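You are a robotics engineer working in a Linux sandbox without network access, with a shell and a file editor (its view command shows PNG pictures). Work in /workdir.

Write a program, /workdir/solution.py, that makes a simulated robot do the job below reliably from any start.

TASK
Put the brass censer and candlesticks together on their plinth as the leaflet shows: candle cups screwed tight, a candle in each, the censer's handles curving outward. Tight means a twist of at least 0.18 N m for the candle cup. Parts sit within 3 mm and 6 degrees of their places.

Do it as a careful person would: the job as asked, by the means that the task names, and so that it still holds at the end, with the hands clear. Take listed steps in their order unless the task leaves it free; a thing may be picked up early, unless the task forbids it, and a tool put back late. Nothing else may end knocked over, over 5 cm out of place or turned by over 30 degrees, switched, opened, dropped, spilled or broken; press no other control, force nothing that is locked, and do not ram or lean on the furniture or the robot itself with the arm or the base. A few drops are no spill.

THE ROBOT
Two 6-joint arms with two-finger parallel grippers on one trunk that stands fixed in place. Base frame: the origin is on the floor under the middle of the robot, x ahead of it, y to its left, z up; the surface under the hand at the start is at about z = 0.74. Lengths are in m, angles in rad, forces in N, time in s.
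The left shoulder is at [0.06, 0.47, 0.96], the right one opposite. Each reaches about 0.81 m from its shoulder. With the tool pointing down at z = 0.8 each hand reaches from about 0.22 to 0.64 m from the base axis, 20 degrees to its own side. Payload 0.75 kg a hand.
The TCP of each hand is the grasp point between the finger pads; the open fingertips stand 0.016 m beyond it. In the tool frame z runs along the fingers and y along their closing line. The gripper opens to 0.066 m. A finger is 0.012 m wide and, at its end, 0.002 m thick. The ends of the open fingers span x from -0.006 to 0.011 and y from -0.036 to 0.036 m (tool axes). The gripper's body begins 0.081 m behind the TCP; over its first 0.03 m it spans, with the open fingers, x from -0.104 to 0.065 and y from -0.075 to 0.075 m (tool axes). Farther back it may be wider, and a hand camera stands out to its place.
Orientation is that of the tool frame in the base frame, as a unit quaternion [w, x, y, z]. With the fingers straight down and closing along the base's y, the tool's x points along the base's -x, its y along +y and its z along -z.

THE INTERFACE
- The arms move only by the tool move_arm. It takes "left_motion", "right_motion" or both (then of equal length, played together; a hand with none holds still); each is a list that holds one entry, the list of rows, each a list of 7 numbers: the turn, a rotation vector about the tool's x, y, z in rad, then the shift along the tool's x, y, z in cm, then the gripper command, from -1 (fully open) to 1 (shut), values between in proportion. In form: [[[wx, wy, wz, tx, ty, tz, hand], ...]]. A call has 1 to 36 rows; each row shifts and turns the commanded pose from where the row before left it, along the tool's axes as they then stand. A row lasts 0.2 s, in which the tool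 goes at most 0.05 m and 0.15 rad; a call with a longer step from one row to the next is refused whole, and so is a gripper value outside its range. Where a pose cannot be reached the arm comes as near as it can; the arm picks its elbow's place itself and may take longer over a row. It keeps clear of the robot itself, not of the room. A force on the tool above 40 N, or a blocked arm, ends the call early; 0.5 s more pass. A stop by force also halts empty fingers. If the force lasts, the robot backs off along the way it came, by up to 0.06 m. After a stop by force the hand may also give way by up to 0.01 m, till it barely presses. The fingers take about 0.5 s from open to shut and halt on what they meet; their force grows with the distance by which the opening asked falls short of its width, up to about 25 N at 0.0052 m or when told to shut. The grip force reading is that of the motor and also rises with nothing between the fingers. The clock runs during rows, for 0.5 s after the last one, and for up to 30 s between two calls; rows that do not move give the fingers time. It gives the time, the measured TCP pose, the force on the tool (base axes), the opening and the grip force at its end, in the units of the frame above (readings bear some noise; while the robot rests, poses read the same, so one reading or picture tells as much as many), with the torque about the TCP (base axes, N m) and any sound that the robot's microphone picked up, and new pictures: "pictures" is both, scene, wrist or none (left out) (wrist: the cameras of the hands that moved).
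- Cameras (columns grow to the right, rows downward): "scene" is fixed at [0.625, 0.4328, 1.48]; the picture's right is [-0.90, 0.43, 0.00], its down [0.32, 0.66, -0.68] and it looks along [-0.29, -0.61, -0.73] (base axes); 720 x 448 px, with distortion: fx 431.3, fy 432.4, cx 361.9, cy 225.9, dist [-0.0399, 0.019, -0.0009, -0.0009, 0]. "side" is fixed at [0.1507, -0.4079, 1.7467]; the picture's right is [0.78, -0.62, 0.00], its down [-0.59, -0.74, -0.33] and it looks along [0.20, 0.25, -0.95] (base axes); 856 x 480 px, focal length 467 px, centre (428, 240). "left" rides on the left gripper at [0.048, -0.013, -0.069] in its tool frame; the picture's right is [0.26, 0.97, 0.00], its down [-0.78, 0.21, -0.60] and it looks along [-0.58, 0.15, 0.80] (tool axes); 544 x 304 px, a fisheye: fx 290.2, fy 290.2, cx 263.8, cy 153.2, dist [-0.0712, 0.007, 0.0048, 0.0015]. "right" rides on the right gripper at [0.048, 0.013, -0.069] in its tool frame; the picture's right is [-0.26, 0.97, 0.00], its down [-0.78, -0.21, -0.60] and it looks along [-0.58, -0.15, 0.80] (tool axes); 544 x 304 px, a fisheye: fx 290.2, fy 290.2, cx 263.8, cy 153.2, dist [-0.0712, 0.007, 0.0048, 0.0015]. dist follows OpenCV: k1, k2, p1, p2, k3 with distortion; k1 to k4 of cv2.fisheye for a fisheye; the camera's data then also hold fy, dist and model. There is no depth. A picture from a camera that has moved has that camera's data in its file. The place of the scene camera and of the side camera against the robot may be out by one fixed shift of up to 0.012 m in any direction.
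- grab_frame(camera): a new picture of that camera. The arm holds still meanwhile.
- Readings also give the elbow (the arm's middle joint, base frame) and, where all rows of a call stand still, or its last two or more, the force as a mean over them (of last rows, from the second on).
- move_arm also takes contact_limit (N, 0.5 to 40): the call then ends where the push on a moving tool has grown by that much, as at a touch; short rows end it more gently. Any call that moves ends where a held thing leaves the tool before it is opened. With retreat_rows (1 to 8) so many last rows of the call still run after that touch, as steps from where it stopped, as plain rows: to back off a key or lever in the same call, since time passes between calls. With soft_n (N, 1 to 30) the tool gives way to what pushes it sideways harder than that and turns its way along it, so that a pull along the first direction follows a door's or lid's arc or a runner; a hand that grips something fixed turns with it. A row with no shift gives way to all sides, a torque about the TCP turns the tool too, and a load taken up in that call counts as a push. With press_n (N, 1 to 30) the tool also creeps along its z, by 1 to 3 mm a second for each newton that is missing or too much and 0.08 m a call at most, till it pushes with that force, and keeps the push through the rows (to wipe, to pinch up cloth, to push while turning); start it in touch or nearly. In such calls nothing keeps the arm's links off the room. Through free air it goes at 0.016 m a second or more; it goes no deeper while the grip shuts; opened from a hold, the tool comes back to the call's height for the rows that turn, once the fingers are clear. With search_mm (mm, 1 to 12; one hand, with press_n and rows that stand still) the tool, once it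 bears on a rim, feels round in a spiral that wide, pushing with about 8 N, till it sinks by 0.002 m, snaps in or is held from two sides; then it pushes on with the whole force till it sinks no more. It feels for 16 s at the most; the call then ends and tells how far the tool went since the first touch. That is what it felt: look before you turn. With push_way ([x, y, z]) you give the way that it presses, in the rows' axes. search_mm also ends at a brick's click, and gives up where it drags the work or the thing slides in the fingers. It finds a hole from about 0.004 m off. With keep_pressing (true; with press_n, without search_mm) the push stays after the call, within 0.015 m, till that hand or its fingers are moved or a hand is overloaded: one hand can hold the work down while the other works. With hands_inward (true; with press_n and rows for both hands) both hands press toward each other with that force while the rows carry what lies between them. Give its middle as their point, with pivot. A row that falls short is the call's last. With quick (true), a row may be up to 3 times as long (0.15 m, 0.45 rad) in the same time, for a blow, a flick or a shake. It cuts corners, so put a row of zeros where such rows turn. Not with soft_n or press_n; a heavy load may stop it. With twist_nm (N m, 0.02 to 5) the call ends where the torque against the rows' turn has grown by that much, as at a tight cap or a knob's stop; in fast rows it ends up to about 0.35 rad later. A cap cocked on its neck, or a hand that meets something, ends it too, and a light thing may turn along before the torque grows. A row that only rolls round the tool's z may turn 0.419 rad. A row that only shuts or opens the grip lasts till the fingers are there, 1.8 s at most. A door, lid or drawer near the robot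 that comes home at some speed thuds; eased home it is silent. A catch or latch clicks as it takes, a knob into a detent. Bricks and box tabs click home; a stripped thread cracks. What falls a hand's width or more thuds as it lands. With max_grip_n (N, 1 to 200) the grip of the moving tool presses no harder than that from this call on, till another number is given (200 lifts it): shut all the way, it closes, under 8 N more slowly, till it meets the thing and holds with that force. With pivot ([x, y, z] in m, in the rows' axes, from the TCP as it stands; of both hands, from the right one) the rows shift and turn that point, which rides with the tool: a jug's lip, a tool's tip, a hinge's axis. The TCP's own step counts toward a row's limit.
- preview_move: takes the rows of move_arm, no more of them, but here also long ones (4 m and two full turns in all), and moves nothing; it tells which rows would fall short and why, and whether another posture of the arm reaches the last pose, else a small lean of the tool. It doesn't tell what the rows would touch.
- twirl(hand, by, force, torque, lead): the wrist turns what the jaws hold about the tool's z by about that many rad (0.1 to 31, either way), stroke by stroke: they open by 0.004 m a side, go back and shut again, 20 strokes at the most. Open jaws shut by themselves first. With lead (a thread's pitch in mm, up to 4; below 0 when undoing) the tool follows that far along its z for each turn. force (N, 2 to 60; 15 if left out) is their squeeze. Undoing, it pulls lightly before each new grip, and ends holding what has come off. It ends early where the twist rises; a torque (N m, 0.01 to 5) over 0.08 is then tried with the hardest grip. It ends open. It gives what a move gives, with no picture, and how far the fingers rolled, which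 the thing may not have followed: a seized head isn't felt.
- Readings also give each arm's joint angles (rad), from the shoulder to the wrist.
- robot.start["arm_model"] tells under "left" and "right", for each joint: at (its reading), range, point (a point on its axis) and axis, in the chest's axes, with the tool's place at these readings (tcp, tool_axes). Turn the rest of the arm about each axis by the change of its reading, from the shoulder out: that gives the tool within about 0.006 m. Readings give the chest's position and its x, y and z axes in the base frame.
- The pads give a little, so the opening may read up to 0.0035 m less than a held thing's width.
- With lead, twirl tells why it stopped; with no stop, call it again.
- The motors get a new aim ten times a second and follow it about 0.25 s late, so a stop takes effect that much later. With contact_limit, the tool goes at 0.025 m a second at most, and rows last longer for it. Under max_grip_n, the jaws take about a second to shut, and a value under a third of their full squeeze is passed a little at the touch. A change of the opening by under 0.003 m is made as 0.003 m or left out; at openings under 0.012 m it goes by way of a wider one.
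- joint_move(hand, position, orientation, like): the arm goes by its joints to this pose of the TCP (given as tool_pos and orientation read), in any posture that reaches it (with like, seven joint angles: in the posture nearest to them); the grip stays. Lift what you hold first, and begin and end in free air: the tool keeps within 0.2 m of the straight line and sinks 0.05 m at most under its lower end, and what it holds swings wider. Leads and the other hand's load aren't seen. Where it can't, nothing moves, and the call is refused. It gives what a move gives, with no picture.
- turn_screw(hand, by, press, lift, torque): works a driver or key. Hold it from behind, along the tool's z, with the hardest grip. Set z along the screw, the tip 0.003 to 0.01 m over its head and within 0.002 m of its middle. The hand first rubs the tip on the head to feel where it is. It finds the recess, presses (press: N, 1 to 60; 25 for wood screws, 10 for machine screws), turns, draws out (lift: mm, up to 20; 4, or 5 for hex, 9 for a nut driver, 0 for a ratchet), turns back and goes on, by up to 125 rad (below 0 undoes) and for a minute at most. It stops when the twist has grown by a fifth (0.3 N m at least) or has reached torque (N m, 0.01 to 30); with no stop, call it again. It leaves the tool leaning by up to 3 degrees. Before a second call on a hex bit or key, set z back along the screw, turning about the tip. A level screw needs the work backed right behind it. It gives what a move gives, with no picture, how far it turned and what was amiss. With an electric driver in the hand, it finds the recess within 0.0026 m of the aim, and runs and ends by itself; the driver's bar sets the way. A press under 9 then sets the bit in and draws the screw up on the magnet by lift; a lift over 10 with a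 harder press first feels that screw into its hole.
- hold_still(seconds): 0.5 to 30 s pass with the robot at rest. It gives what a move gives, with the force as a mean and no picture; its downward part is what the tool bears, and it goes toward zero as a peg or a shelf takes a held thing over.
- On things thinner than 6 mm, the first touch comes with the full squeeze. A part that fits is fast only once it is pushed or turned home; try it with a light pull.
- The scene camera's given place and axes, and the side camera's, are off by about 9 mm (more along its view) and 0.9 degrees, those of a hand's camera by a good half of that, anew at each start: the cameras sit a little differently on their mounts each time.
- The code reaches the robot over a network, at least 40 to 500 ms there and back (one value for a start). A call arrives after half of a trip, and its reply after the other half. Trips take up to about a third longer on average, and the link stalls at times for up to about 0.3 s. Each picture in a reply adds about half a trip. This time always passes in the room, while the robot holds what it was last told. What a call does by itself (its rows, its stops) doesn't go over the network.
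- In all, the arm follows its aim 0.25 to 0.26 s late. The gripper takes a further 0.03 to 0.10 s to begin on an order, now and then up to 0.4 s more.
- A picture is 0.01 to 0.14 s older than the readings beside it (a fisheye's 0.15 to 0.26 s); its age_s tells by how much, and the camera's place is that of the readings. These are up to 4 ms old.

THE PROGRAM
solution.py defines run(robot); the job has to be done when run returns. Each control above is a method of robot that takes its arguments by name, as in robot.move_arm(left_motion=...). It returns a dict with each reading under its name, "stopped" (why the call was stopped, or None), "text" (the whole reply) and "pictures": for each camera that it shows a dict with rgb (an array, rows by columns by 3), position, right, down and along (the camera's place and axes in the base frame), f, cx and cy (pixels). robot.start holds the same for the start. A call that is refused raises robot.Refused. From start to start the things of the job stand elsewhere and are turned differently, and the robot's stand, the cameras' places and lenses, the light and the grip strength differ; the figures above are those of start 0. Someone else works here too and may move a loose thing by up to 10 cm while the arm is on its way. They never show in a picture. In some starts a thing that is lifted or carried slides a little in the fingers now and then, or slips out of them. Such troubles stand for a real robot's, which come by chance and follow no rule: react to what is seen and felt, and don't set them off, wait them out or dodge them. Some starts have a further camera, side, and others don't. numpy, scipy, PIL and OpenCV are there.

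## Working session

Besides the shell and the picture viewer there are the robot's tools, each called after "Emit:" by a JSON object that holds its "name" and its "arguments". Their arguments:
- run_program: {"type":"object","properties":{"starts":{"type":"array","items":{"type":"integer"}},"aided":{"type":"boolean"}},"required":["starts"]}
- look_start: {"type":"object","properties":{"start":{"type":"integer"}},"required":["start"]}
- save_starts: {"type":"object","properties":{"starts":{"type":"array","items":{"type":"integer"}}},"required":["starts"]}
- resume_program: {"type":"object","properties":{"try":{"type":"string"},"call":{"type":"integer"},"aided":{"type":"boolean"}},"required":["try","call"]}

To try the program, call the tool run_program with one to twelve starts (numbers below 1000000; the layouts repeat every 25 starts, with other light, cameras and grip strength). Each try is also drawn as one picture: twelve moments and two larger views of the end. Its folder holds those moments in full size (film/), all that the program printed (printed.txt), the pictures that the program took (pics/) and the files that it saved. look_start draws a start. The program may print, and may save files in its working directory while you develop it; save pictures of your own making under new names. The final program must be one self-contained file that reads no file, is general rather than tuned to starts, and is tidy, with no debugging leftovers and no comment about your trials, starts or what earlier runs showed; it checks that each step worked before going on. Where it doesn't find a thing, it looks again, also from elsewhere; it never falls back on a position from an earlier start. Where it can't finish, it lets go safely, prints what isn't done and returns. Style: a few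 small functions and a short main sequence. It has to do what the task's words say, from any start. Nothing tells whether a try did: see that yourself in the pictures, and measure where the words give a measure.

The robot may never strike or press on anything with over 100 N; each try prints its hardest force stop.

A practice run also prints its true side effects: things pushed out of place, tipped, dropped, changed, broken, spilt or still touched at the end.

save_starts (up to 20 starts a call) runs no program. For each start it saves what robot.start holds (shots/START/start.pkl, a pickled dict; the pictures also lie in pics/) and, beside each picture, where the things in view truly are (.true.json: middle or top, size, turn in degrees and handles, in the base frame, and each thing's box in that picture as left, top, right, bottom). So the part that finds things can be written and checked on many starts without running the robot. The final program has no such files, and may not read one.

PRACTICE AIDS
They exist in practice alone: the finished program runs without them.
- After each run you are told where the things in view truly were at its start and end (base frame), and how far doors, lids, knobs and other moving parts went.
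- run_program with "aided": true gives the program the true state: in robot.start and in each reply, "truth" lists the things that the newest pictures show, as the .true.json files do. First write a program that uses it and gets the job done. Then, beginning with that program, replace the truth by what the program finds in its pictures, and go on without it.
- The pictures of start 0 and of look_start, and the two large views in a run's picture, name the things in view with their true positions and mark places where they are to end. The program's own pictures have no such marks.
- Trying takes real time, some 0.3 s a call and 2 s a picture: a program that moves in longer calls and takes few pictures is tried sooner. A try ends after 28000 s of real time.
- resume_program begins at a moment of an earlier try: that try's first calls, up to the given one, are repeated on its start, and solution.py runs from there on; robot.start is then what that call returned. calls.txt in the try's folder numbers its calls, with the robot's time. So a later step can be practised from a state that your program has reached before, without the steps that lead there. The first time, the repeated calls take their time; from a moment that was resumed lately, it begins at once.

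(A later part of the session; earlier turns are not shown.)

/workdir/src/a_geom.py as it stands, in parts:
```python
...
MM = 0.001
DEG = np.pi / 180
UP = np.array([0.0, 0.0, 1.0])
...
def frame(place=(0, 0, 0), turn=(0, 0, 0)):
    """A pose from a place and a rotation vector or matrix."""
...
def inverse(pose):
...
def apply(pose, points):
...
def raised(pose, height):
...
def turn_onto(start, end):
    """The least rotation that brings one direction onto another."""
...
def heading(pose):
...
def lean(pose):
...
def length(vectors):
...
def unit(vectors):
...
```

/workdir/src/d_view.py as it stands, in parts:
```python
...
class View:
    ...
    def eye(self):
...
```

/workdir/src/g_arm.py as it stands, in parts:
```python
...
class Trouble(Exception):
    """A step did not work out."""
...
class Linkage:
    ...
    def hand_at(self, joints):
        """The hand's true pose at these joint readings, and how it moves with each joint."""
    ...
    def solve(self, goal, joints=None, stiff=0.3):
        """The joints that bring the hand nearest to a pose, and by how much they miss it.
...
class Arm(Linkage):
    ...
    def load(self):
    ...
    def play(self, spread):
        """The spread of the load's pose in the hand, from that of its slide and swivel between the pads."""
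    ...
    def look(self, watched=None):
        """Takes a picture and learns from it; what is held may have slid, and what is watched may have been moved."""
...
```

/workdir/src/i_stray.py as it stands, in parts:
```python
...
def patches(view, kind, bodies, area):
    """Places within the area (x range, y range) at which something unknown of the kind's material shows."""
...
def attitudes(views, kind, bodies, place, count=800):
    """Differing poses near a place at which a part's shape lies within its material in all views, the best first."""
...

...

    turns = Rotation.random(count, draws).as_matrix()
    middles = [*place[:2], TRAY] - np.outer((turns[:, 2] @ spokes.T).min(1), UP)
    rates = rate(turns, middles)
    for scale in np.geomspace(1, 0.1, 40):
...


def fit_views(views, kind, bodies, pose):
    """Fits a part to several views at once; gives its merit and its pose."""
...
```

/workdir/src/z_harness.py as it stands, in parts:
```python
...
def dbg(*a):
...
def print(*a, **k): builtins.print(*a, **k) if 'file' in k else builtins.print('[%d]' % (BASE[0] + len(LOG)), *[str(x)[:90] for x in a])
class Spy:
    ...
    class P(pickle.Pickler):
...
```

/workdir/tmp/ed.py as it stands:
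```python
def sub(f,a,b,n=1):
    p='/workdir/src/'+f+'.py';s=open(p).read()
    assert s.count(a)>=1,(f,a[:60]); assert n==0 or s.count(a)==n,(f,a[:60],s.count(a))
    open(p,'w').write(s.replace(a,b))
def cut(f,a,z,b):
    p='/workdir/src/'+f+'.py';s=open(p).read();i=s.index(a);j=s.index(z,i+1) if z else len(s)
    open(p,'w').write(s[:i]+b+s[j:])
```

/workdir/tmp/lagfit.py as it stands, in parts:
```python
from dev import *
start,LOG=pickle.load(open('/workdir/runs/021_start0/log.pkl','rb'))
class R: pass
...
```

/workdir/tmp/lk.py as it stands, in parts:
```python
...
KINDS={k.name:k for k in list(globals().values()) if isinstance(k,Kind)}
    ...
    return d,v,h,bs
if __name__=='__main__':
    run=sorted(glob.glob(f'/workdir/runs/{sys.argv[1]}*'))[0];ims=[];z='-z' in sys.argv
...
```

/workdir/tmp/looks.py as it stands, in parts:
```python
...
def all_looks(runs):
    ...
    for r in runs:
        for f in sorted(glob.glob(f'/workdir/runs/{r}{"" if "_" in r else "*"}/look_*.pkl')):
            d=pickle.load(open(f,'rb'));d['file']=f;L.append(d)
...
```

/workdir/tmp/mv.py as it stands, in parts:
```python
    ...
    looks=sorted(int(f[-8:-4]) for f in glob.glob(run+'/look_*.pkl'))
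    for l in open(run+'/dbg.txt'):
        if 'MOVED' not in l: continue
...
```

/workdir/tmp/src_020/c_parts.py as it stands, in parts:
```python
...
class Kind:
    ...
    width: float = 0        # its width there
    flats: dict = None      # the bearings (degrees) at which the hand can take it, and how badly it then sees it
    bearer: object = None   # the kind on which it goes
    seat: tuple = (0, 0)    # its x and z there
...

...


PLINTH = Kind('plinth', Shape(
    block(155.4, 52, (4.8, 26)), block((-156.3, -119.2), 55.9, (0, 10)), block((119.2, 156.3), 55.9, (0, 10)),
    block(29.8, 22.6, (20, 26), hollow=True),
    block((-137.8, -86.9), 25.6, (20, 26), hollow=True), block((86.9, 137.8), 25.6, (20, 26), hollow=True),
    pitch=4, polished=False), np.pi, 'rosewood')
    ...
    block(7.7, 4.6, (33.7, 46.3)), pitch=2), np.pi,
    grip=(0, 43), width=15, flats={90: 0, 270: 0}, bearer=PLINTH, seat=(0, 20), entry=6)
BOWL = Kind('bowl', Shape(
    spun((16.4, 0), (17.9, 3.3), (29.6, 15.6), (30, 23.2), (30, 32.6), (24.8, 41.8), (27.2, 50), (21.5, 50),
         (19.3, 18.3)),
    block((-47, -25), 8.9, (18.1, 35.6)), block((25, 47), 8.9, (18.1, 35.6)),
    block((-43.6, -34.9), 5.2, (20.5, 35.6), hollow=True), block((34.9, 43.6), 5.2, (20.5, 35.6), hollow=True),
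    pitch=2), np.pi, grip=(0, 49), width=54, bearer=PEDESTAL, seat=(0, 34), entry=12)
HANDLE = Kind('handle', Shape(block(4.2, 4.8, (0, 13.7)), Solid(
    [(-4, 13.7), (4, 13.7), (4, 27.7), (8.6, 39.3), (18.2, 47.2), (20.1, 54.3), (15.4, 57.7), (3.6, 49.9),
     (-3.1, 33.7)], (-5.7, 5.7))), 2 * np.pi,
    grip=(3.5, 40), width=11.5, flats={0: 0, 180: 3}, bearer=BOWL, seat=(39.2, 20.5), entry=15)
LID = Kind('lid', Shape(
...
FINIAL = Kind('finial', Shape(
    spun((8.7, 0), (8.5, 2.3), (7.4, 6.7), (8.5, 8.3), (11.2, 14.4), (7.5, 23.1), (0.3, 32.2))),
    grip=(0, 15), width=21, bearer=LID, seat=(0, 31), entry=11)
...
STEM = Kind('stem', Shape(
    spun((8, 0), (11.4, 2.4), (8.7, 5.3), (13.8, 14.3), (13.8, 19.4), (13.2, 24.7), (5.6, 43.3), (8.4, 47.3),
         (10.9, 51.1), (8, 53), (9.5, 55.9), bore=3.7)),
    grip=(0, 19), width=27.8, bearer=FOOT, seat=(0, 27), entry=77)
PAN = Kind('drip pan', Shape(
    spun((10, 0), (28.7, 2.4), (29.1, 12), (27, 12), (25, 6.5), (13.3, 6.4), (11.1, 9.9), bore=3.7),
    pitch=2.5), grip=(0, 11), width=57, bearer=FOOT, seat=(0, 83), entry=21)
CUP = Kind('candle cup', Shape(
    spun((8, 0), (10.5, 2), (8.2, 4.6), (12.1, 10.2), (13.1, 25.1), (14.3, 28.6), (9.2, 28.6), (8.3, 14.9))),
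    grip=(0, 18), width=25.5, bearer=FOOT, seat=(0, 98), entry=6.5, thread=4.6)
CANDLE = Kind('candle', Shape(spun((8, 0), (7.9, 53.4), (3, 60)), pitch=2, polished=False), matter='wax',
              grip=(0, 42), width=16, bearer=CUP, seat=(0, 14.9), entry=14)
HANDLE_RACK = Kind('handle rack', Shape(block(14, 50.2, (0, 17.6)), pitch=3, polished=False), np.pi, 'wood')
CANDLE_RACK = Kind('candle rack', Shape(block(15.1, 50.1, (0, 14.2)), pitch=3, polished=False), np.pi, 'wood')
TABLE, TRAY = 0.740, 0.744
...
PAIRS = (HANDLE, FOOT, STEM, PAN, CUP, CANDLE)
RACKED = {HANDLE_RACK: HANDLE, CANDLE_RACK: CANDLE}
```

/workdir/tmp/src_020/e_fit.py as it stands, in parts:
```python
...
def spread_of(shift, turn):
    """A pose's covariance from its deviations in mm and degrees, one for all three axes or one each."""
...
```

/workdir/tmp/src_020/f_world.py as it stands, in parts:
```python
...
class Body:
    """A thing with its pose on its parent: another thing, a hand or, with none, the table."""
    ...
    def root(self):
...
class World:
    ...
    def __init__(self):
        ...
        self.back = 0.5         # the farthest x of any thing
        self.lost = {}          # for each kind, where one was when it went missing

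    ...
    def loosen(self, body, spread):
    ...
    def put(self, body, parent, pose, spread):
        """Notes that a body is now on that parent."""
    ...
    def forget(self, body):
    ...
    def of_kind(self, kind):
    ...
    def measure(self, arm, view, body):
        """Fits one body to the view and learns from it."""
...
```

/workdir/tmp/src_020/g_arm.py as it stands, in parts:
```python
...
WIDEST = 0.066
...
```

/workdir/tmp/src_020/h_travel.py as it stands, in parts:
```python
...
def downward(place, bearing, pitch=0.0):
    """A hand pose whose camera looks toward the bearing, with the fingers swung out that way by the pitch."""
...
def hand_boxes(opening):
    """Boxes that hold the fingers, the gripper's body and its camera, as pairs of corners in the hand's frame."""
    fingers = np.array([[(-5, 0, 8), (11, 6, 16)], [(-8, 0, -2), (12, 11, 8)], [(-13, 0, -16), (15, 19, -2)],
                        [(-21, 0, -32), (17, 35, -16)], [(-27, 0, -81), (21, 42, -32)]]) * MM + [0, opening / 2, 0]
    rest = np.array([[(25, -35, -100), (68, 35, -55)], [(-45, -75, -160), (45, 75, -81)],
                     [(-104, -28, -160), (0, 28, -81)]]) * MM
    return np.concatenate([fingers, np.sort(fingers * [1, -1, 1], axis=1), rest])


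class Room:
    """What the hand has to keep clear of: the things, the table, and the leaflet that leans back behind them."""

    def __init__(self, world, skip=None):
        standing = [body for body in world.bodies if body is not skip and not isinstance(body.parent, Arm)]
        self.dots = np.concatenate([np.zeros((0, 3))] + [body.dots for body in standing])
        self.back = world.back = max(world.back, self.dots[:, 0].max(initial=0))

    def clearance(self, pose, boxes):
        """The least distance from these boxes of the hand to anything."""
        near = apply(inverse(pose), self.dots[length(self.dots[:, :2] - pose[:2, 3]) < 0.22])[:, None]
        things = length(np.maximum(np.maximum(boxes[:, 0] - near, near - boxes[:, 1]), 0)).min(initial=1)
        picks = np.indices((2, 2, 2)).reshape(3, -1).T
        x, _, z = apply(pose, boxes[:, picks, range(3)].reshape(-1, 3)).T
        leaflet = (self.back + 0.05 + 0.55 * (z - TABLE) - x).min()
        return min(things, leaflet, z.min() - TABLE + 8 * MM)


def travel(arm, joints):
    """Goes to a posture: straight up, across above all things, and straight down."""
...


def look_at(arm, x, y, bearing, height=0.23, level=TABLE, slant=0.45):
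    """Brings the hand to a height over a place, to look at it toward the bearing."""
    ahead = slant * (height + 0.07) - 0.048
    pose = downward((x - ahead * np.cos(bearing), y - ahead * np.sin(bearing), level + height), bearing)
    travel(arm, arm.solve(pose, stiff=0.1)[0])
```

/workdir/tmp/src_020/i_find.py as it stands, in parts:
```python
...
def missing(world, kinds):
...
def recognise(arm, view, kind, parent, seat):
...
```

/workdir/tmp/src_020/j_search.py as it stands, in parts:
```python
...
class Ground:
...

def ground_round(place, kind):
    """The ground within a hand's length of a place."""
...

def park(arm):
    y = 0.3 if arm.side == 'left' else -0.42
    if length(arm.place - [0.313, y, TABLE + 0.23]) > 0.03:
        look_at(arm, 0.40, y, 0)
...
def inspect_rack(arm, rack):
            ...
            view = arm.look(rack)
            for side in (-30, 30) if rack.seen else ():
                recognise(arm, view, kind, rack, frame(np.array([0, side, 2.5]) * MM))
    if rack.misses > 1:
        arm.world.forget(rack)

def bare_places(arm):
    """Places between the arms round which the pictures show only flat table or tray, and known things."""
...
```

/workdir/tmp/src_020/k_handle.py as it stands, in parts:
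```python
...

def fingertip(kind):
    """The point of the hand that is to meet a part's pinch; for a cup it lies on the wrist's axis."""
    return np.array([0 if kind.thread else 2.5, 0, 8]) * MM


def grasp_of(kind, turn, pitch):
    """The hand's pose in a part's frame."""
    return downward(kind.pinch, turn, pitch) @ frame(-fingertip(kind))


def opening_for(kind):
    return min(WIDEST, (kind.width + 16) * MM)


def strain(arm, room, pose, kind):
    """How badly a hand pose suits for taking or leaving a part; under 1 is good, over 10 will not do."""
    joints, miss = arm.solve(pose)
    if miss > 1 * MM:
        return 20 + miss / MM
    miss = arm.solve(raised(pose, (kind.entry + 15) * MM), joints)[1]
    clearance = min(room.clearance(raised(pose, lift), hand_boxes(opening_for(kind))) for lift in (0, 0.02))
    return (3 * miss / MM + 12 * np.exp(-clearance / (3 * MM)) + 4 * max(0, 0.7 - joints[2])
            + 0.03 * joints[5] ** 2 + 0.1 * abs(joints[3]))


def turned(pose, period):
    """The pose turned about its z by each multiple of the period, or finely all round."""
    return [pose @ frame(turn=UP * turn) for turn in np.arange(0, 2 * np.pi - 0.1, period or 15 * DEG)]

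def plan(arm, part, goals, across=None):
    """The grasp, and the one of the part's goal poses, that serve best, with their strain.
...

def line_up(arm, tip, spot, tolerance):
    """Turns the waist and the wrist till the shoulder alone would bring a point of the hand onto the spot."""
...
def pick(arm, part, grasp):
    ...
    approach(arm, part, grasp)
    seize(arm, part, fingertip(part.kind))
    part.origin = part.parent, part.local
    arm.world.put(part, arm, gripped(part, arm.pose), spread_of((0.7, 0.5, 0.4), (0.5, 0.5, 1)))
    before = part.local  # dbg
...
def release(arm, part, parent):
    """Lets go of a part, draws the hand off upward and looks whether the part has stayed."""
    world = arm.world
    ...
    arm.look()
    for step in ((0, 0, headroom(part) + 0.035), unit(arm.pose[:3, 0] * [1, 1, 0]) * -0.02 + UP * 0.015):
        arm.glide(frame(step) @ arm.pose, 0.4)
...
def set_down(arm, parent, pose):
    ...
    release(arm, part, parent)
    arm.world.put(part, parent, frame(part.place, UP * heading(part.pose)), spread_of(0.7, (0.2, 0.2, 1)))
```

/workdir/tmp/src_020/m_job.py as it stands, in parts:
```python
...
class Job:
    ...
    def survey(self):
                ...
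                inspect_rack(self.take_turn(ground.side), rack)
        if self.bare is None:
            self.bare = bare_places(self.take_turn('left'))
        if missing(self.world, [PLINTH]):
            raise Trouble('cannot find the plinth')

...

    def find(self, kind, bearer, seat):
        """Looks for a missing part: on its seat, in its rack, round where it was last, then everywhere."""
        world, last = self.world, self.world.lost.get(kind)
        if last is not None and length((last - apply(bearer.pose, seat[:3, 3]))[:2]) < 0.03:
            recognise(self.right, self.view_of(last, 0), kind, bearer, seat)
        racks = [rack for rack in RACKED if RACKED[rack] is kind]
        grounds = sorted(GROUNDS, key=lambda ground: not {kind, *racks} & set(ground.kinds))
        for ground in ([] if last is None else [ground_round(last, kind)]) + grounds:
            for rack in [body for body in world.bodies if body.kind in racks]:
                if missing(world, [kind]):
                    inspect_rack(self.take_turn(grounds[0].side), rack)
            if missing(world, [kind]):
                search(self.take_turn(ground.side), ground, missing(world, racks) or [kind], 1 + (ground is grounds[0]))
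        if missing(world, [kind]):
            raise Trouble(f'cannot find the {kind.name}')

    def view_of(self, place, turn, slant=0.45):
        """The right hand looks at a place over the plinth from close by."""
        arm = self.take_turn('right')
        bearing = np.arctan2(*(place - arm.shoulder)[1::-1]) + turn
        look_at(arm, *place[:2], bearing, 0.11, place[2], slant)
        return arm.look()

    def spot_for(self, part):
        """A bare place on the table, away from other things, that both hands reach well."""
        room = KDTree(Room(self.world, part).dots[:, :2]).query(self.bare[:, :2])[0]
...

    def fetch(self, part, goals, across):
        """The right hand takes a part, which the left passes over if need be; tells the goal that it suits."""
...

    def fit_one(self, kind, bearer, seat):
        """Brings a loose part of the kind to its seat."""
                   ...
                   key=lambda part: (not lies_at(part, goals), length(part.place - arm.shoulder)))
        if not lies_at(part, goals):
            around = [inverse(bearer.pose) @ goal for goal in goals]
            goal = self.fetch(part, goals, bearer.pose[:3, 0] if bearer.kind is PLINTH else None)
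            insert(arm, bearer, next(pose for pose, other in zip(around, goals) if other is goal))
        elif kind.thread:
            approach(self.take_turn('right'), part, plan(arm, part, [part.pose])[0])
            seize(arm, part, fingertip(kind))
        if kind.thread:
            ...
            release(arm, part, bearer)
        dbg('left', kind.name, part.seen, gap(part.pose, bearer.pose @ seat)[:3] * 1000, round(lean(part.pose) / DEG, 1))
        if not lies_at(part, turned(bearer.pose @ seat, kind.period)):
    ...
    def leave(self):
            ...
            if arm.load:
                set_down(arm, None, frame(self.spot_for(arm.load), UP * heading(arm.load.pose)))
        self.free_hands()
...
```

View /workdir/tmp/a.png

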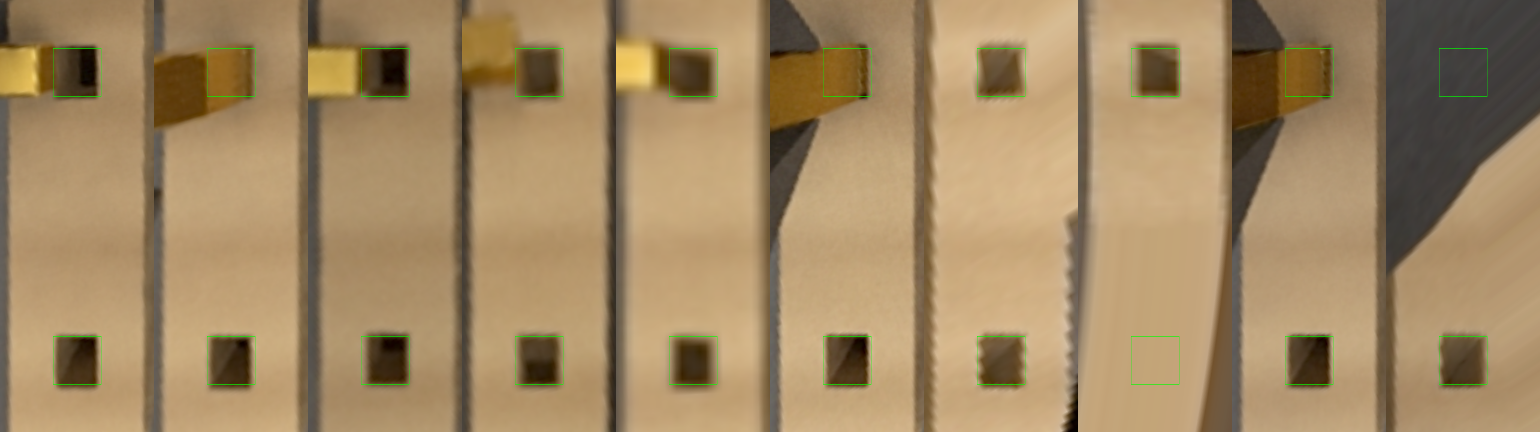

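```bash
cd /workdir && cat > tmp/e2.py <<'E'
from ed import *
# --- parts
sub('c_parts', '''    flats: dict = None      # the bearings (degrees) at which the hand can take it, and how badly it then sees it
''', '''    flats: tuple = ()       # unless it is round, the ways to take it: bearing (degrees), x, z and a drawback
''')
sub('c_parts', 'flats={90: 0, 270: 0}', 'flats=((90, 0, 43, 0), (270, 0, 43, 0))')
sub('c_parts', '''grip=(3.5, 40), width=11.5, flats={0: 0, 180: 3}, bearer=BOWL, seat=(39.2, 20.5), entry=15)''',
 '''grip=(3.5, 40), width=11.5, flats=((0, 3.5, 40, 0), (180, 3.5, 40, 3), (90, 0, 25, 4), (270, 0, 25, 4)),
    bearer=BOWL, seat=(39.2, 20.5), entry=15)''')
sub('c_parts', '''RACKED = {HANDLE_RACK: HANDLE, CANDLE_RACK: CANDLE}
''', '''PEGGED = (FINIAL, STEM, PAN, CUP)
RACKED = {HANDLE_RACK: HANDLE, CANDLE_RACK: CANDLE}
RACK_HOLES = [frame(np.array([0, y, 2.5]) * MM) for y in (-30, 30)]
''')
sub('f_world', '''        self.lost = {} ''', '''        self.pegs = []          # points on the pegs that hold parts on the trays
        self.lost = {} ''')
# --- room
cut('h_travel', '    rest = np.array([[(25', 'def travel(', '''    rest = np.array([[(25, -35, -100), (68, 35, -55)], [(-45, -75, -160), (45, 75, -81)],
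                     [(-104, -28, -160), (0, 28, -81)], [(-45, -45, -250), (45, 45, -160)]]) * MM
    return np.concatenate([rest, fingers, np.sort(fingers * [1, -1, 1], axis=1)])


class Room:
    """What the hand has to keep clear of: the things, the table, and the leaflet that leans back behind them."""

    def __init__(self, world, skip=None):
        standing = [body for body in world.bodies if body is not skip and not isinstance(body.parent, Arm)]
        self.dots = np.concatenate([np.reshape(world.pegs, (-1, 3))] + [body.dots for body in standing])
        self.back = world.back = max(world.back, self.dots[:, 0].max(initial=0))

    def clearance(self, pose, boxes):
        """The least distance from these boxes of the hand to anything; only the fingers may come near the table."""
        near = apply(inverse(pose), self.dots[length(self.dots[:, :2] - apply(pose, -0.1 * UP)[:2]) < 0.2])[:, None]
        things = length(np.maximum(np.maximum(boxes[:, 0] - near, near - boxes[:, 1]), 0)).min(initial=1)
        picks = np.indices((2, 2, 2)).reshape(3, -1).T
        x, _, z = np.moveaxis(apply(pose, boxes[:, picks, range(3)]), -1, 0)
        leaflet = (self.back + 0.05 + 0.55 * (z - TABLE) - x).min()
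        return min(things, leaflet, z.min() - TABLE + 10 * MM, z[:4].min() - TABLE - 10 * MM)


''')
sub('h_travel', "Boxes that hold the fingers, the gripper's body and its camera,", "Boxes that hold the camera, the gripper's body, the wrist and the fingers,")
cut('h_travel', 'def look_at(', None, '''def look_at(arm, x, y, bearing, height=0.23, level=TABLE, slant=0.45):
    """Brings the open hand to a height over a place, or higher to keep clear, to look at it toward the bearing."""
    room, arm.opening = Room(arm.world), WIDEST
    for height in height + np.arange(0, 0.15, 0.015):
        between_fingers = [slant * (height + 0.07) - 0.048, arm.mount[1, 3] * min(height, 0.12) / 0.069, 0]
        joints = arm.solve(downward((x, y, level + height), bearing) @ frame(between_fingers), stiff=0.1)[0]
        if room.clearance(arm.hand_at(joints)[0], hand_boxes(WIDEST)) > 0.022:
            break
    travel(arm, joints)


def bearing_of(arm, place):
    return np.arctan2(*(place - arm.shoulder)[1::-1])


''')
sub('j_search', "arm.place - [0.313, y, TABLE + 0.23]) > 0.03", "arm.place - [0.313, y, TABLE + 0.23]) > 0.045")
cut('j_search', 'def ground_round(', 'def park(', '''def ground_round(place):
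    """The ground within a hand's length of a place."""
    x, y = place[:2]
    side, ahead = ('left', -40) if y > -0.06 else ('right', 30 if y > -0.4 else 0)
    return Ground(side, (), ((x - 0.14, x + 0.14), (y - 0.14, y + 0.14)),
                  [(x, y, ahead + turn) for turn in (0, 70, -70)])


''')
sub('j_search', '''            for side in (-30, 30) if rack.seen else ():
                recognise(arm, view, kind, rack, frame(np.array([0, side, 2.5]) * MM))
''', '''            for hole in RACK_HOLES if rack.seen else ():
                recognise(arm, view, kind, rack, hole)
''')
sub('j_search', 'def bare_places(arm):', '''def examine(arm, kind, place):
    """Looks at a place from four sides, and notes the missing part if it is there in whatever attitude."""
    world, views = arm.world, []
    for turn in (-80, -25, 30, 85):
        look_at(arm, *place[:2], bearing_of(arm, place) + turn * DEG, 0.07 + 0.6 * kind.shape.size)
        views.append(arm.look())
    poses = attitudes(views, kind, world.bodies, place)
    rate, pose = max((fit_views(views, kind, world.bodies, pose) for pose in poses[:12]), key=lambda pair: pair[0])
    dbg('examined', kind.name, place[:2] * 1000, 'merit %.2f' % rate, pose[:3, 3] * 1000, 'lean %.0f' % (lean(pose) / DEG))
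    if rate > 0.6:
        part = world.put(Body(kind), None, levelled(kind, pose), spread_of(1.5, 1.5))
        if not world.measure(arm, views[-1], part):
            world.forget(part)


def hunt(arm, ground, kind):
    """Looks over a ground for a part that has been dropped or moved, and examines whatever may be it."""
    world, examined = arm.world, []
    for x, y, bearing in ground.lookouts:
        look_at(arm, x, y, bearing * DEG)
        places = patches(arm.look(), kind, world.bodies, ground.area)
        for place in sorted(places, key=lambda place: length(place[:2] - np.mean(ground.area, 1))):
            if missing(world, [kind]) and sum(length(place - other) < 0.02 for other in examined) < 2:
                examine(arm, kind, place)
                examined.append(place)
        if not missing(world, [kind]):
            return


def bare_places(arm):''')
sub('i_stray', 'def fit_views(', '''def levelled(kind, pose):
    """The pose set upright if it nearly is, or else, for a round part, spun till its y axis lies level."""
    axis = pose[:3, 2]
    if lean(pose) < 6 * DEG:
        return frame(pose[:3, 3], UP * heading(pose))
    if kind.period:
        return pose
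    return frame(pose[:3, 3], UP * np.arctan2(axis[1], axis[0])) @ frame(turn=(0, lean(pose), 0))


def fit_views(''')
sub('i_stray', '''    turns = Rotation.random(count, draws).as_matrix()
''', '''    turns = Rotation.random(count, draws).as_matrix()
    turns[::8] = Rotation.from_rotvec(np.outer(draws.uniform(0, 2 * np.pi, count // 8), UP)).as_matrix()
''')
# --- picking
cut('k_handle', 'def fingertip(kind):', 'def opening_for', '''def fingertip(kind):
    """The point of the hand that is to meet a part's pinch; for a cup it lies on the wrist's axis."""
    return PAD * [not kind.thread, 1, 1]


def tilt(hand):
    """How far the fingers point away from straight down."""
    return np.pi - lean(hand)


def grasps(kind, pose):
    """The hand's poses in a part's frame by which it can be taken where it lies, each with its drawback."""
    floor = apply(pose, kind.shape.dots)[:, 2].min() + 1.5 * MM
    pitches = np.array([7, 14, 21, 30, 40, 48, 55, 62, 70, 80, 90, 100, 110])
    for turn, x, z, drawback in kind.flats or [(turn, *kind.grip, 0) for turn in range(0, 360, 15)]:
        for pitch in [0, *pitches, *-pitches[0 if kind.flats else 5:]]:
            grasp = downward(np.array([x, 0, z]) * MM, turn * DEG, pitch * DEG) @ frame(-fingertip(kind))
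            hand = pose @ grasp
            if tilt(hand) < 46 * DEG and abs(hand[2, 1]) < 0.02 + abs(pose[2, 1]) + 0.25 * bool(kind.flats):
                short = floor - apply(hand, np.array([(-1, 0, 16), (9, 0, 16)]) * MM)[:, 2].min()
                if abs(hand[2, 1]) < 0.4:
                    yield grasp @ frame(-UP * np.clip(short, 0, 5 * MM)), drawback


''')
cut('k_handle', 'def strain(', 'def turned(', '''def strain(arm, room, pose, kind):
    """How badly a hand pose suits for taking or leaving a part; under 1 is good, over 10 will not do."""
    joints, miss = arm.solve(pose)
    if miss > 1 * MM:
        return 20 + miss / MM
    miss = arm.solve(raised(pose, (kind.entry + 15) * MM), joints)[1]
    clearance = min(room.clearance(raised(pose, lift), hand_boxes(opening_for(kind))) for lift in (0, 0.02))
    freedom = abs(np.linalg.det(unit(arm.hand_at(joints)[1][:3, [0, 1, 4]].T)))
    return (3 * miss / MM + 12 * np.exp(-clearance / (3 * MM)) + 4 * max(0, 0.7 - joints[2])
            + 6 * max(0, 0.6 - freedom) + 0.03 * joints[5] ** 2 + 0.1 * abs(joints[3]))


''')
cut('k_handle', 'def plan(', 'def line_up(', '''class Planner:
    """Chooses how an arm is to take a part and in which of several poses it is to leave it."""

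    def __init__(self, arm, part):
        self.arm, self.kind, self.room, self.rated = arm, part.kind, Room(arm.world, part), {}

    def rate(self, hand, across=np.zeros(3)):
        key = tuple(np.round(hand[:3].ravel(), 3))
        if key not in self.rated:
            self.rated[key] = strain(self.arm, self.room, hand, self.kind)
        return self.rated[key] + (hand[:3, 0] @ across) ** 2

    def plan(self, pose, goals, across=np.zeros(3)):
        """The cost, the grasp and the goal that serve best. At the goal the camera should look square to across."""
        options, best = [], (np.inf, None, None)
        for grasp, drawback in grasps(self.kind, pose):
            tilts, camera_low = np.array([tilt(pose @ grasp), tilt(goals[0] @ grasp)]), (goals[0] @ grasp)[2, 0] < -0.7
            awkward = 3 * (tilts.sum() - abs(lean(pose) - lean(goals[0]))) + 0.4 * (tilts > 4 * DEG).sum()
            options.append((drawback + awkward + 2 * camera_low, grasp))
        for least, grasp in sorted(options, key=lambda option: option[0]):
            if least < best[0] and (first := least + self.rate(pose @ grasp)) < best[0]:
                best = min([best] + [(first + self.rate(goal @ grasp, across), grasp, goal) for goal in goals],
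                           key=lambda option: option[0])
        dbg('plan', self.arm.side, self.kind.name, 'cost %.1f' % best[0], *([] if best[1] is None else ['tilts', round(tilt(pose @ best[1]) / DEG), round(tilt(best[2] @ best[1]) / DEG)]))
        return best


def gripped(part, hand, grasp):
    """A part's pose once the closing fingers have centred and squared it."""
    local, held = inverse(hand) @ part.pose, apply(grasp, PAD)
    axes = local[:3, :3]
    normal = axes @ grasp[:3, 1] if part.kind.flats else unit(np.eye(3)[1] - axes[1, 2] * axes[:, 2])
    axes = turn_onto(normal, np.eye(3)[1]) @ axes
    return hand @ frame(apply(local, held) * [1, 0, 1] - axes @ held, axes)


def resting(part, place):
    """The pose in which a part, set down as it is turned now, would lie still with its middle over a place."""
    dots, axes = part.kind.shape.dots, part.pose[:3, :3]
    faces = ConvexHull(dots - dots.mean(0)).equations
    for _ in range(4):
        axes = turn_onto(axes @ faces[np.argmax(faces[:, :3] @ axes[2] / faces[:, 3]), :3], -UP) @ axes
    axes = axes if lean(part.pose) > 15 * DEG else frame(turn=UP * heading(axes))[:3, :3]
    offset = axes @ part.kind.shape.middle
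    return frame(place - [*offset[:2], (dots @ axes[2]).min()], axes)


''')
sub('k_handle', 'seize(arm, part, fingertip(part.kind))', 'seize(arm, part, apply(inverse(grasp), part.kind.pinch))')
sub('k_handle', 'gripped(part, arm.pose), spread_of((0.7, 0.5, 0.4), (0.5, 0.5, 1)))', 'gripped(part, arm.pose, grasp), spread_of((0.7, 0.5, 0.4), (0.5, 0.5, 1)))\n    arm.world.loosen(part, arm.play(spread_of(1, 3)) * np.sin(lean(part.pose)) ** 2)')
sub('k_handle', '''draws the hand off upward and''', '''draws the hand off and''')
sub('k_handle', '''for step in ((0, 0, headroom(part) + 0.035), unit(''', '''away = -arm.pose[:3, 2] if tilt(arm.pose) > 42 * DEG else UP
    for step in (away * (headroom(part) + 0.035), unit(''')
sub('k_handle', '''    arm.world.put(part, parent, frame(part.place, UP * heading(part.pose)), spread_of(0.7, (0.2, 0.2, 1)))
''', '''    arm.world.put(part, parent, levelled(part.kind, part.pose), spread_of(0.7, (0.2, 0.2, 1)))
''')
# --- job
cut('m_job', '    def find(self', '    def spot_for(', '''    def find(self, kind, bearer, seat):
        """Looks for a missing part: on its seat, in its rack, round where it was last, then everywhere."""
        world, last = self.world, self.world.lost.get(kind)
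        if last is not None and length((last - apply(bearer.pose, seat[:3, 3]))[:2]) < 0.03:
            recognise(self.right, self.view_of(last, 0), kind, bearer, seat)
        racks = [rack for rack in RACKED if RACKED[rack] is kind]
        grounds = sorted(GROUNDS, key=lambda ground: not {kind, *racks} & set(ground.kinds))
        for _ in range(2 if racks and missing(world, [kind]) else 0):
            if missing(world, racks):
                search(self.take_turn(grounds[0].side), grounds[0], racks)
            for rack in world.of_kind(racks[0]):
                inspect_rack(self.take_turn(grounds[0].side), rack)
        for ground in ([] if last is None else [ground_round(last)]) + grounds:
            if missing(world, [kind]):
                hunt(self.take_turn(ground.side), ground, kind)
        if missing(world, [kind]):
            raise Trouble(f'cannot find the {kind.name}')

    def view_of(self, place, turn, slant=0.45):
        """The right hand looks at a place over the plinth from close by."""
        arm = self.take_turn('right')
        look_at(arm, *place[:2], bearing_of(arm, place) + turn, 0.11, place[2], slant)
        return arm.look()

''')
cut('m_job', '    def fetch(self', '    def fit_one(', '''    def routes(self, planner, pose, bearer, seat):
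        """The right hand's best way to take a part from this pose: its cost, the grasp, the bearer and the goal.

        A handle that lies may go by way of its rack.
        """
        world, kind = self.world, planner.kind
        across = bearer.pose[:3, 0] * (bearer.kind is PLINTH)
        routes = [(*planner.plan(pose, turned(bearer.pose @ seat, kind.period), across), bearer)]
        if kind is HANDLE and lean(pose) > 45 * DEG:
            routes = [route for route in routes if route[1] is not None and abs(route[1][1, 1]) > 0.5]
            routes += [(*planner.plan(pose, turned(rack.pose @ hole, np.pi)), rack)
                       for rack in world.of_kind(HANDLE_RACK) for hole in RACK_HOLES
                       if all(length(other.place - apply(rack.pose, hole[:3, 3])) > 0.006
                              for other in world.of_kind(HANDLE) if lean(other.pose) < 45 * DEG)]
        return min(routes, key=lambda route: route[0], default=(np.inf,) * 4)

    def bring_near(self, arm, part, bearer, seat):
        """An arm sets a part down between the arms; one that lies, turned so that the right hand can raise it."""
        spot, planner = self.spot_for(part), Planner(self.right, part)
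        goals = [frame(spot, UP * turn) @ resting(part, np.zeros(3)) for turn in np.arange(0, 360, 15) * DEG]
        if lean(goals[0]) > 45 * DEG:
            goals = sorted(goals[::2], key=lambda goal: self.routes(planner, goal, bearer, seat)[0])[:2]
        cost, grasp, goal = Planner(arm, part).plan(part.pose, goals)
        if cost < 25:
            pick(self.take_turn(arm.side), part, grasp)
            set_down(arm, None, goal)

    def carry(self, part, bearer, seat):
        """The right hand brings a part to its seat, or a stage nearer to it; the left passes it over if need be."""
        arm, spot = self.right, self.spot_for(part)
        cost, grasp, goal, parent = self.routes(Planner(arm, part), part.pose, bearer, seat)
        far = length(part.place - arm.shoulder) > length(spot - arm.shoulder) + 0.03 and part.place[1] > -0.15
        if far and (cost > 3 or tilt(part.pose @ grasp) > 0.1) or cost > 7 and lean(part.pose) > 45 * DEG:
            self.bring_near(self.left if far else arm, part, bearer, seat)
            cost, grasp, goal, parent = self.routes(Planner(arm, part), part.pose, bearer, seat)
        if cost > 20:
            raise Trouble(f'cannot reach the {part.kind.name} or its place')
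        goal = inverse(parent.pose) @ goal
        pick(self.take_turn('right'), part, grasp)
        insert(arm, parent, goal)
        if not part.kind.thread or tilt(arm.pose) > 25 * DEG:
            release(arm, part, parent)

''')
cut('m_job', '        if not lies_at(part, goals):\n            around', "        dbg('left'", '''        if not lies_at(part, goals):
            self.carry(part, bearer, seat)
        if part.parent not in (arm, bearer) and not lies_at(part, goals):
            self.carry(part, bearer, seat)
        if kind.thread:
            screw_on(self.take_turn('right') if arm.load is None else arm, part, bearer)
''')
sub('m_job', 'set_down(arm, None, frame(self.spot_for(arm.load), UP * heading(arm.load.pose)))', 'set_down(arm, None, resting(arm.load, self.spot_for(arm.load)))')
sub('m_job', '''        if self.bare is None:
''', '''        if self.bare is None:
            self.world.pegs = [part.place + UP * height for part in self.world.bodies if part.kind in PEGGED
                               for height in (0.005, 0.015, 0.025)]
''')
open('/workdir/src/l_screw.py','a').write('''def screw_on(arm, cup, foot):
    """Takes hold of a cup that sits on its rod, unless it is in the hand, screws it tight and lets go."""
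    if arm.load is None:
        grasp = Planner(arm, cup).plan(cup.pose, [cup.pose])[1]
        approach(arm, cup, grasp)
        seize(arm, cup, fingertip(CUP))
    tighten(arm, cup, foot)
    release(arm, cup, foot)


''')
E
cd tmp && python e2.py && cd .. && python build.py && tail -30 src/l_screw.py | head -16; cat tmp/fake.py | head -20
```

```text
1948 lines
def tighten(arm, cup, foot):
    """Screws down the cup between the fingers, stroke by stroke, till a slow turn meets the twist of a tight one."""
    arm.world.put(cup, foot, cup.pose, spread_of(0.5, 0.5))
    arm.dip(0.004)
    turns, tries = 0, 0
    while turns < 9 and tries < 8:
        stroke, caught = run_down(arm, cup)
        turns += max(stroke, 0.1)
        regrip(arm, cup, 2 * MM * caught)
        if caught:
            twist, tries = TIGHT + max(0.04 - 0.01 * tries, 0.005), tries + 1
            before = arm.joints  # dbg
            tight = not arm.follow(arc(arm, cup, 1)[:4] or [arm.joints], 0.2, free=False, twist_nm=twist)
            dbg('firm', tight, round(twist * 100), round(arm.twist * 100), round((arm.joints - before)[5] * 1000), round(arm.width / MM, 1))
            if tight:
                return
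# perfect-tracking stand-in without pictures, for smoke tests
import os,sys,pickle,numpy as np
os.makedirs('/tmp/fake',exist_ok=True);os.chdir('/tmp/fake');os.system('rm -f *')
G={};exec(compile(open('/workdir/solution.py').read(),'solution.py','exec'),G)
class Fake:
    class Refused(Exception): pass
    def __init__(s,n):
        s.start=pickle.load(open(f'/workdir/shots/{n}/start.pkl','rb'));s.r=dict(s.start);s.L={h:G['Linkage'](s.start,h) for h in('left','right')};s.C={h:l.chain(l.joints)[0] for h,l in s.L.items()}
    def out(s,h):
        l=s.L[h];l.joints,m=l.solve(s.C[h],l.joints);T=l.chain(l.joints)[0];*x,w=G['Rotation'].from_matrix(T[:3,:3]).as_quat()
        s.r=dict(s.r,**{h+'_tool_pos':T[:3,3].round(4),h+'_orientation':np.round([w,*x],3),h+'_joint angles':np.insert(l.joints,2,0).round(3)});return s.r
    def move_arm(s,**k):
        for h in s.L:
            if h+'_motion' in k:
                assert 0<len(k[h+'_motion'][0])<=36
                for r in k[h+'_motion'][0]:
                    assert np.linalg.norm(r[:3])<=.15 and np.linalg.norm(r[3:6])<=5 and abs(r[6])<=1
                    s.C[h]=s.C[h]@G['frame'](np.array(r[3:6])/100,r[:3]);s.r[h+'_gripper_width']=(1-r[6])*.033;o=s.out(h)
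        return o
    def joint_move(s,hand,position,orientation,like=None):
```

```bash
cd /workdir/tmp && cat > e3.py <<'E'
from ed import *
cut('k_handle', '            if tilt(hand) < 46', 'def opening_for', '''            if tilt(hand) < 46 * DEG and abs(hand[2, 1]) < (0.4 if kind.flats else 0.15):
                short = floor - apply(hand, np.array([(-1, 0, 16), (9, 0, 16)]) * MM)[:, 2].min()
                yield grasp @ frame(-UP * np.clip(short, 0, 5 * MM)), drawback


''')
E
python e3.py; cat > feas.py <<'E'
from lk import *
import re
def world_at(run,n):
    start,LOG=pickle.load(open(run+'/log.pkl','rb'))
    class R: pass
    R.start=start;job=Job(R)
    f=[f for f in sorted(glob.glob(run+'/look_*.pkl')) if int(f[-8:-4])<=n][-1];d=pickle.load(open(f,'rb'))
    bs=[job.world.put(Body(KINDS[b[0]]),None,b[1],spread_of(1,1)) for b in d['bodies']]
    for b,e in zip(bs,d['bodies']):
        if isinstance(e[3],int): job.world.put(b,bs[e[3]],e[1],spread_of(1,1))
    job.fitted=[b for b in bs if b.parent is not None and b.root.kind is PLINTH]
    z=np.load(run+'/bare.npz');grid=np.stack(np.meshgrid(np.arange(0.15,0.56,.004),np.arange(-.2,.2,.004),[TABLE+.002]),-1)[:,:,0]
    job.bare=grid[(z['room'][1:-1,1:-1]*.004>.042)&(grid[...,0]>.28)]
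    return job
if __name__=='__main__':
  rng=np.random.default_rng(1)
  for run in sorted(glob.glob('/workdir/runs/020*'))[int(sys.argv[2])::int(sys.argv[3])]:
    out=[];t=time.time()
    for n,name in re.findall(r'\[(\d+)\] state saved (.*)',open(run+'/dbg.txt').read()):
        if name not in sys.argv[1].split(','): continue
        job=world_at(run,int(n));kind=KINDS[name]
        ps=[p for p in job.world.of_kind(kind) if p not in job.fitted]
        if not ps or not job.free_seats(kind): continue
        bearer,seat=job.free_seats(kind)[0];part=ps[0];P=part.pose
        for mode in (['nose','side'] if kind is HANDLE else ['lie']):
            if mode=='nose': pose=P@frame((.004,0,.024),(0,104*DEG,0))
            else:
                for _ in range(50):
                    a=rng.uniform(0,6.3);part.parent=None;part.local=frame(turn=UP*a)@frame(turn=(rng.choice([-1,1])*np.pi/2,0,0) if mode=='side' else (0,np.pi/2,0))
                    pose=resting(part,np.r_[P[:2,3]+.05*np.array([np.cos(a+1),np.sin(a+1)]),TRAY]);part.local=pose
                    if KDTree(Room(job.world,part).dots).query(part.dots)[0].min()>.004: break
                pose=levelled(kind,pose)
            part.parent=None;part.local=pose;pl=Planner(job.right,part)
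            c,g,goal,par=job.routes(pl,pose,bearer,seat)
            s='%s/%s %.0f'%(short(part) if 0 else name[-4:],mode[0],min(c,99))+('(%d,%d%s%s)'%(tilt(pose@g)/DEG,tilt(goal@g)/DEG,'c' if (goal@g)[2,0]<0 else '', 'R' if par is not bearer else '') if c<20 else '')
            if c>7 or part.place[1]>-.1:
                spot=job.spot_for(part);G=[frame(spot,UP*a)@resting(part,np.zeros(3)) for a in np.arange(0,360,30)*DEG]
                rs=sorted([(job.routes(pl,q,bearer,seat),q) for q in G],key=lambda r:r[0][0]);(c,g,goal,par),q=rs[0]
                c1=Planner(job.left if part.place[1]>-.1 else job.right,part).plan(pose,[r[1] for r in rs[:2]])[0]
                s+='>%.0f+%.0f'%(min(c1,99),min(c,99))+('(%d,%d%s%s)'%(tilt(q@g)/DEG,tilt(goal@g)/DEG,'c' if (goal@g)[2,0]<0 else '', 'R' if par is not bearer else '') if c<20 else '')
            out.append(s)
    print(run[-3:],' | '.join(out),'%.0fs'%(time.time()-t),flush=True)
E
export OMP_NUM_THREADS=1 OPENBLAS_NUM_THREADS=1; (timeout 550 python feas.py handle 0 2 > f0.txt 2>&1 &) ; timeout 550 python feas.py "finial,stem,candle cup,candle" 0 2; cat f0.txt
```

```text
102  0s
105 nial/l 1(0,79) | stem/l 4(24,69c)>2+2(40,54) | stem/l 99>2+2(40,55) |  cup/l 98>2+1(20,62) |  cup/l 97>2+1(20,62) | ndle/l 99>3+1(0,89) | ndle/l 99>4+1(0,89) 20s
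107 nial/l 2(0,80) | stem/l 48>14+2(40,55) | stem/l 99>12+2(40,55) |  cup/l 1(27,55)>2+1(20,62) |  cup/l 1(20,62)>2+1(12,70) |  cup/l 56>2+1(20,62) | ndle/l 99>16+1(0,88) | ndle/l 1(35,55)>5+1(0,89) 20s
109 nial/l 1(0,80) | stem/l 14(32,61)>98+2(40,55) | stem/l 99>2+2(40,54) |  cup/l 1(34,47)>2+1(12,69) |  cup/l 92>2+1(20,61) |  cup/l 99>4+1(20,61) | ndle/l 13(42,47)>83+1(0,90) | ndle/l 99>20+1(0,89) 23s
112 nial/l 1(0,79) | stem/l 85>14+2(40,55) | stem/l 99>2+2(40,54) |  cup/l 99>1+1(20,62) |  cup/l 35>13+1(20,62) | ndle/l 99>16+1(0,90) | ndle/l 99>3+1(0,89) 18s
114 nial/l 1(0,79) | nial/l 1(0,79) | stem/l 3(32,61)>68+2(40,54) | stem/l 99>14+2(40,55) |  cup/l 99>3+2(20,62) |  cup/l 35>13+1(20,62) | ndle/l 97>52+1(0,88) | ndle/l 99>10+1(0,90) 18s
102 ndle/n 11(41,61cR)>1+1(33,40cR) | ndle/s 47>10+41 | ndle/n 8(41,61cR)>1+1(33,39cR) | ndle/s 21>4+13(41,47R) | ndle/n 4(42,61cR) | ndle/s 22>4+13(41,47R) | ndle/n 32>1+1(33,39cR) | ndle/s 23>16+13(41,47R) | ndle/n 39>1+1(33,39cR) | ndle/s 72>5+13(41,47R) 17s
105 ndle/n 15(23,79c)>1+1(33,40cR) | ndle/s 32>5+22 | ndle/n 15(3,99c)>1+1(33,40cR) | ndle/s 12(42,48R)>8+13(42,48R) 8s
107 ndle/n 26>13+1(33,40cR) | ndle/s 28>5+28 | ndle/n 16(42,61cR)>12+1(33,40cR) | ndle/s 25>5+13(41,47R) 7s
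109 ndle/n 15(42,61cR)>1+1(33,39cR) | ndle/s 31>4+31 | ndle/n 12(42,61cR)>1+1(33,40cR) | ndle/s 27>4+13(41,47R) 7s
112 ndle/n 19(42,61cR)>13+1(33,40cR) | ndle/s 40>10+33 | ndle/n 16(42,61cR)>13+1(33,39cR) | ndle/s 26>16+13(41,47R) 7s
114 ndle/n 19(41,61cR)>3+1(33,39cR) | ndle/s 27>5+22 | ndle/n 16(41,61cR)>3+1(33,40cR) | ndle/s 23>16+13(41,47R) 7s
```

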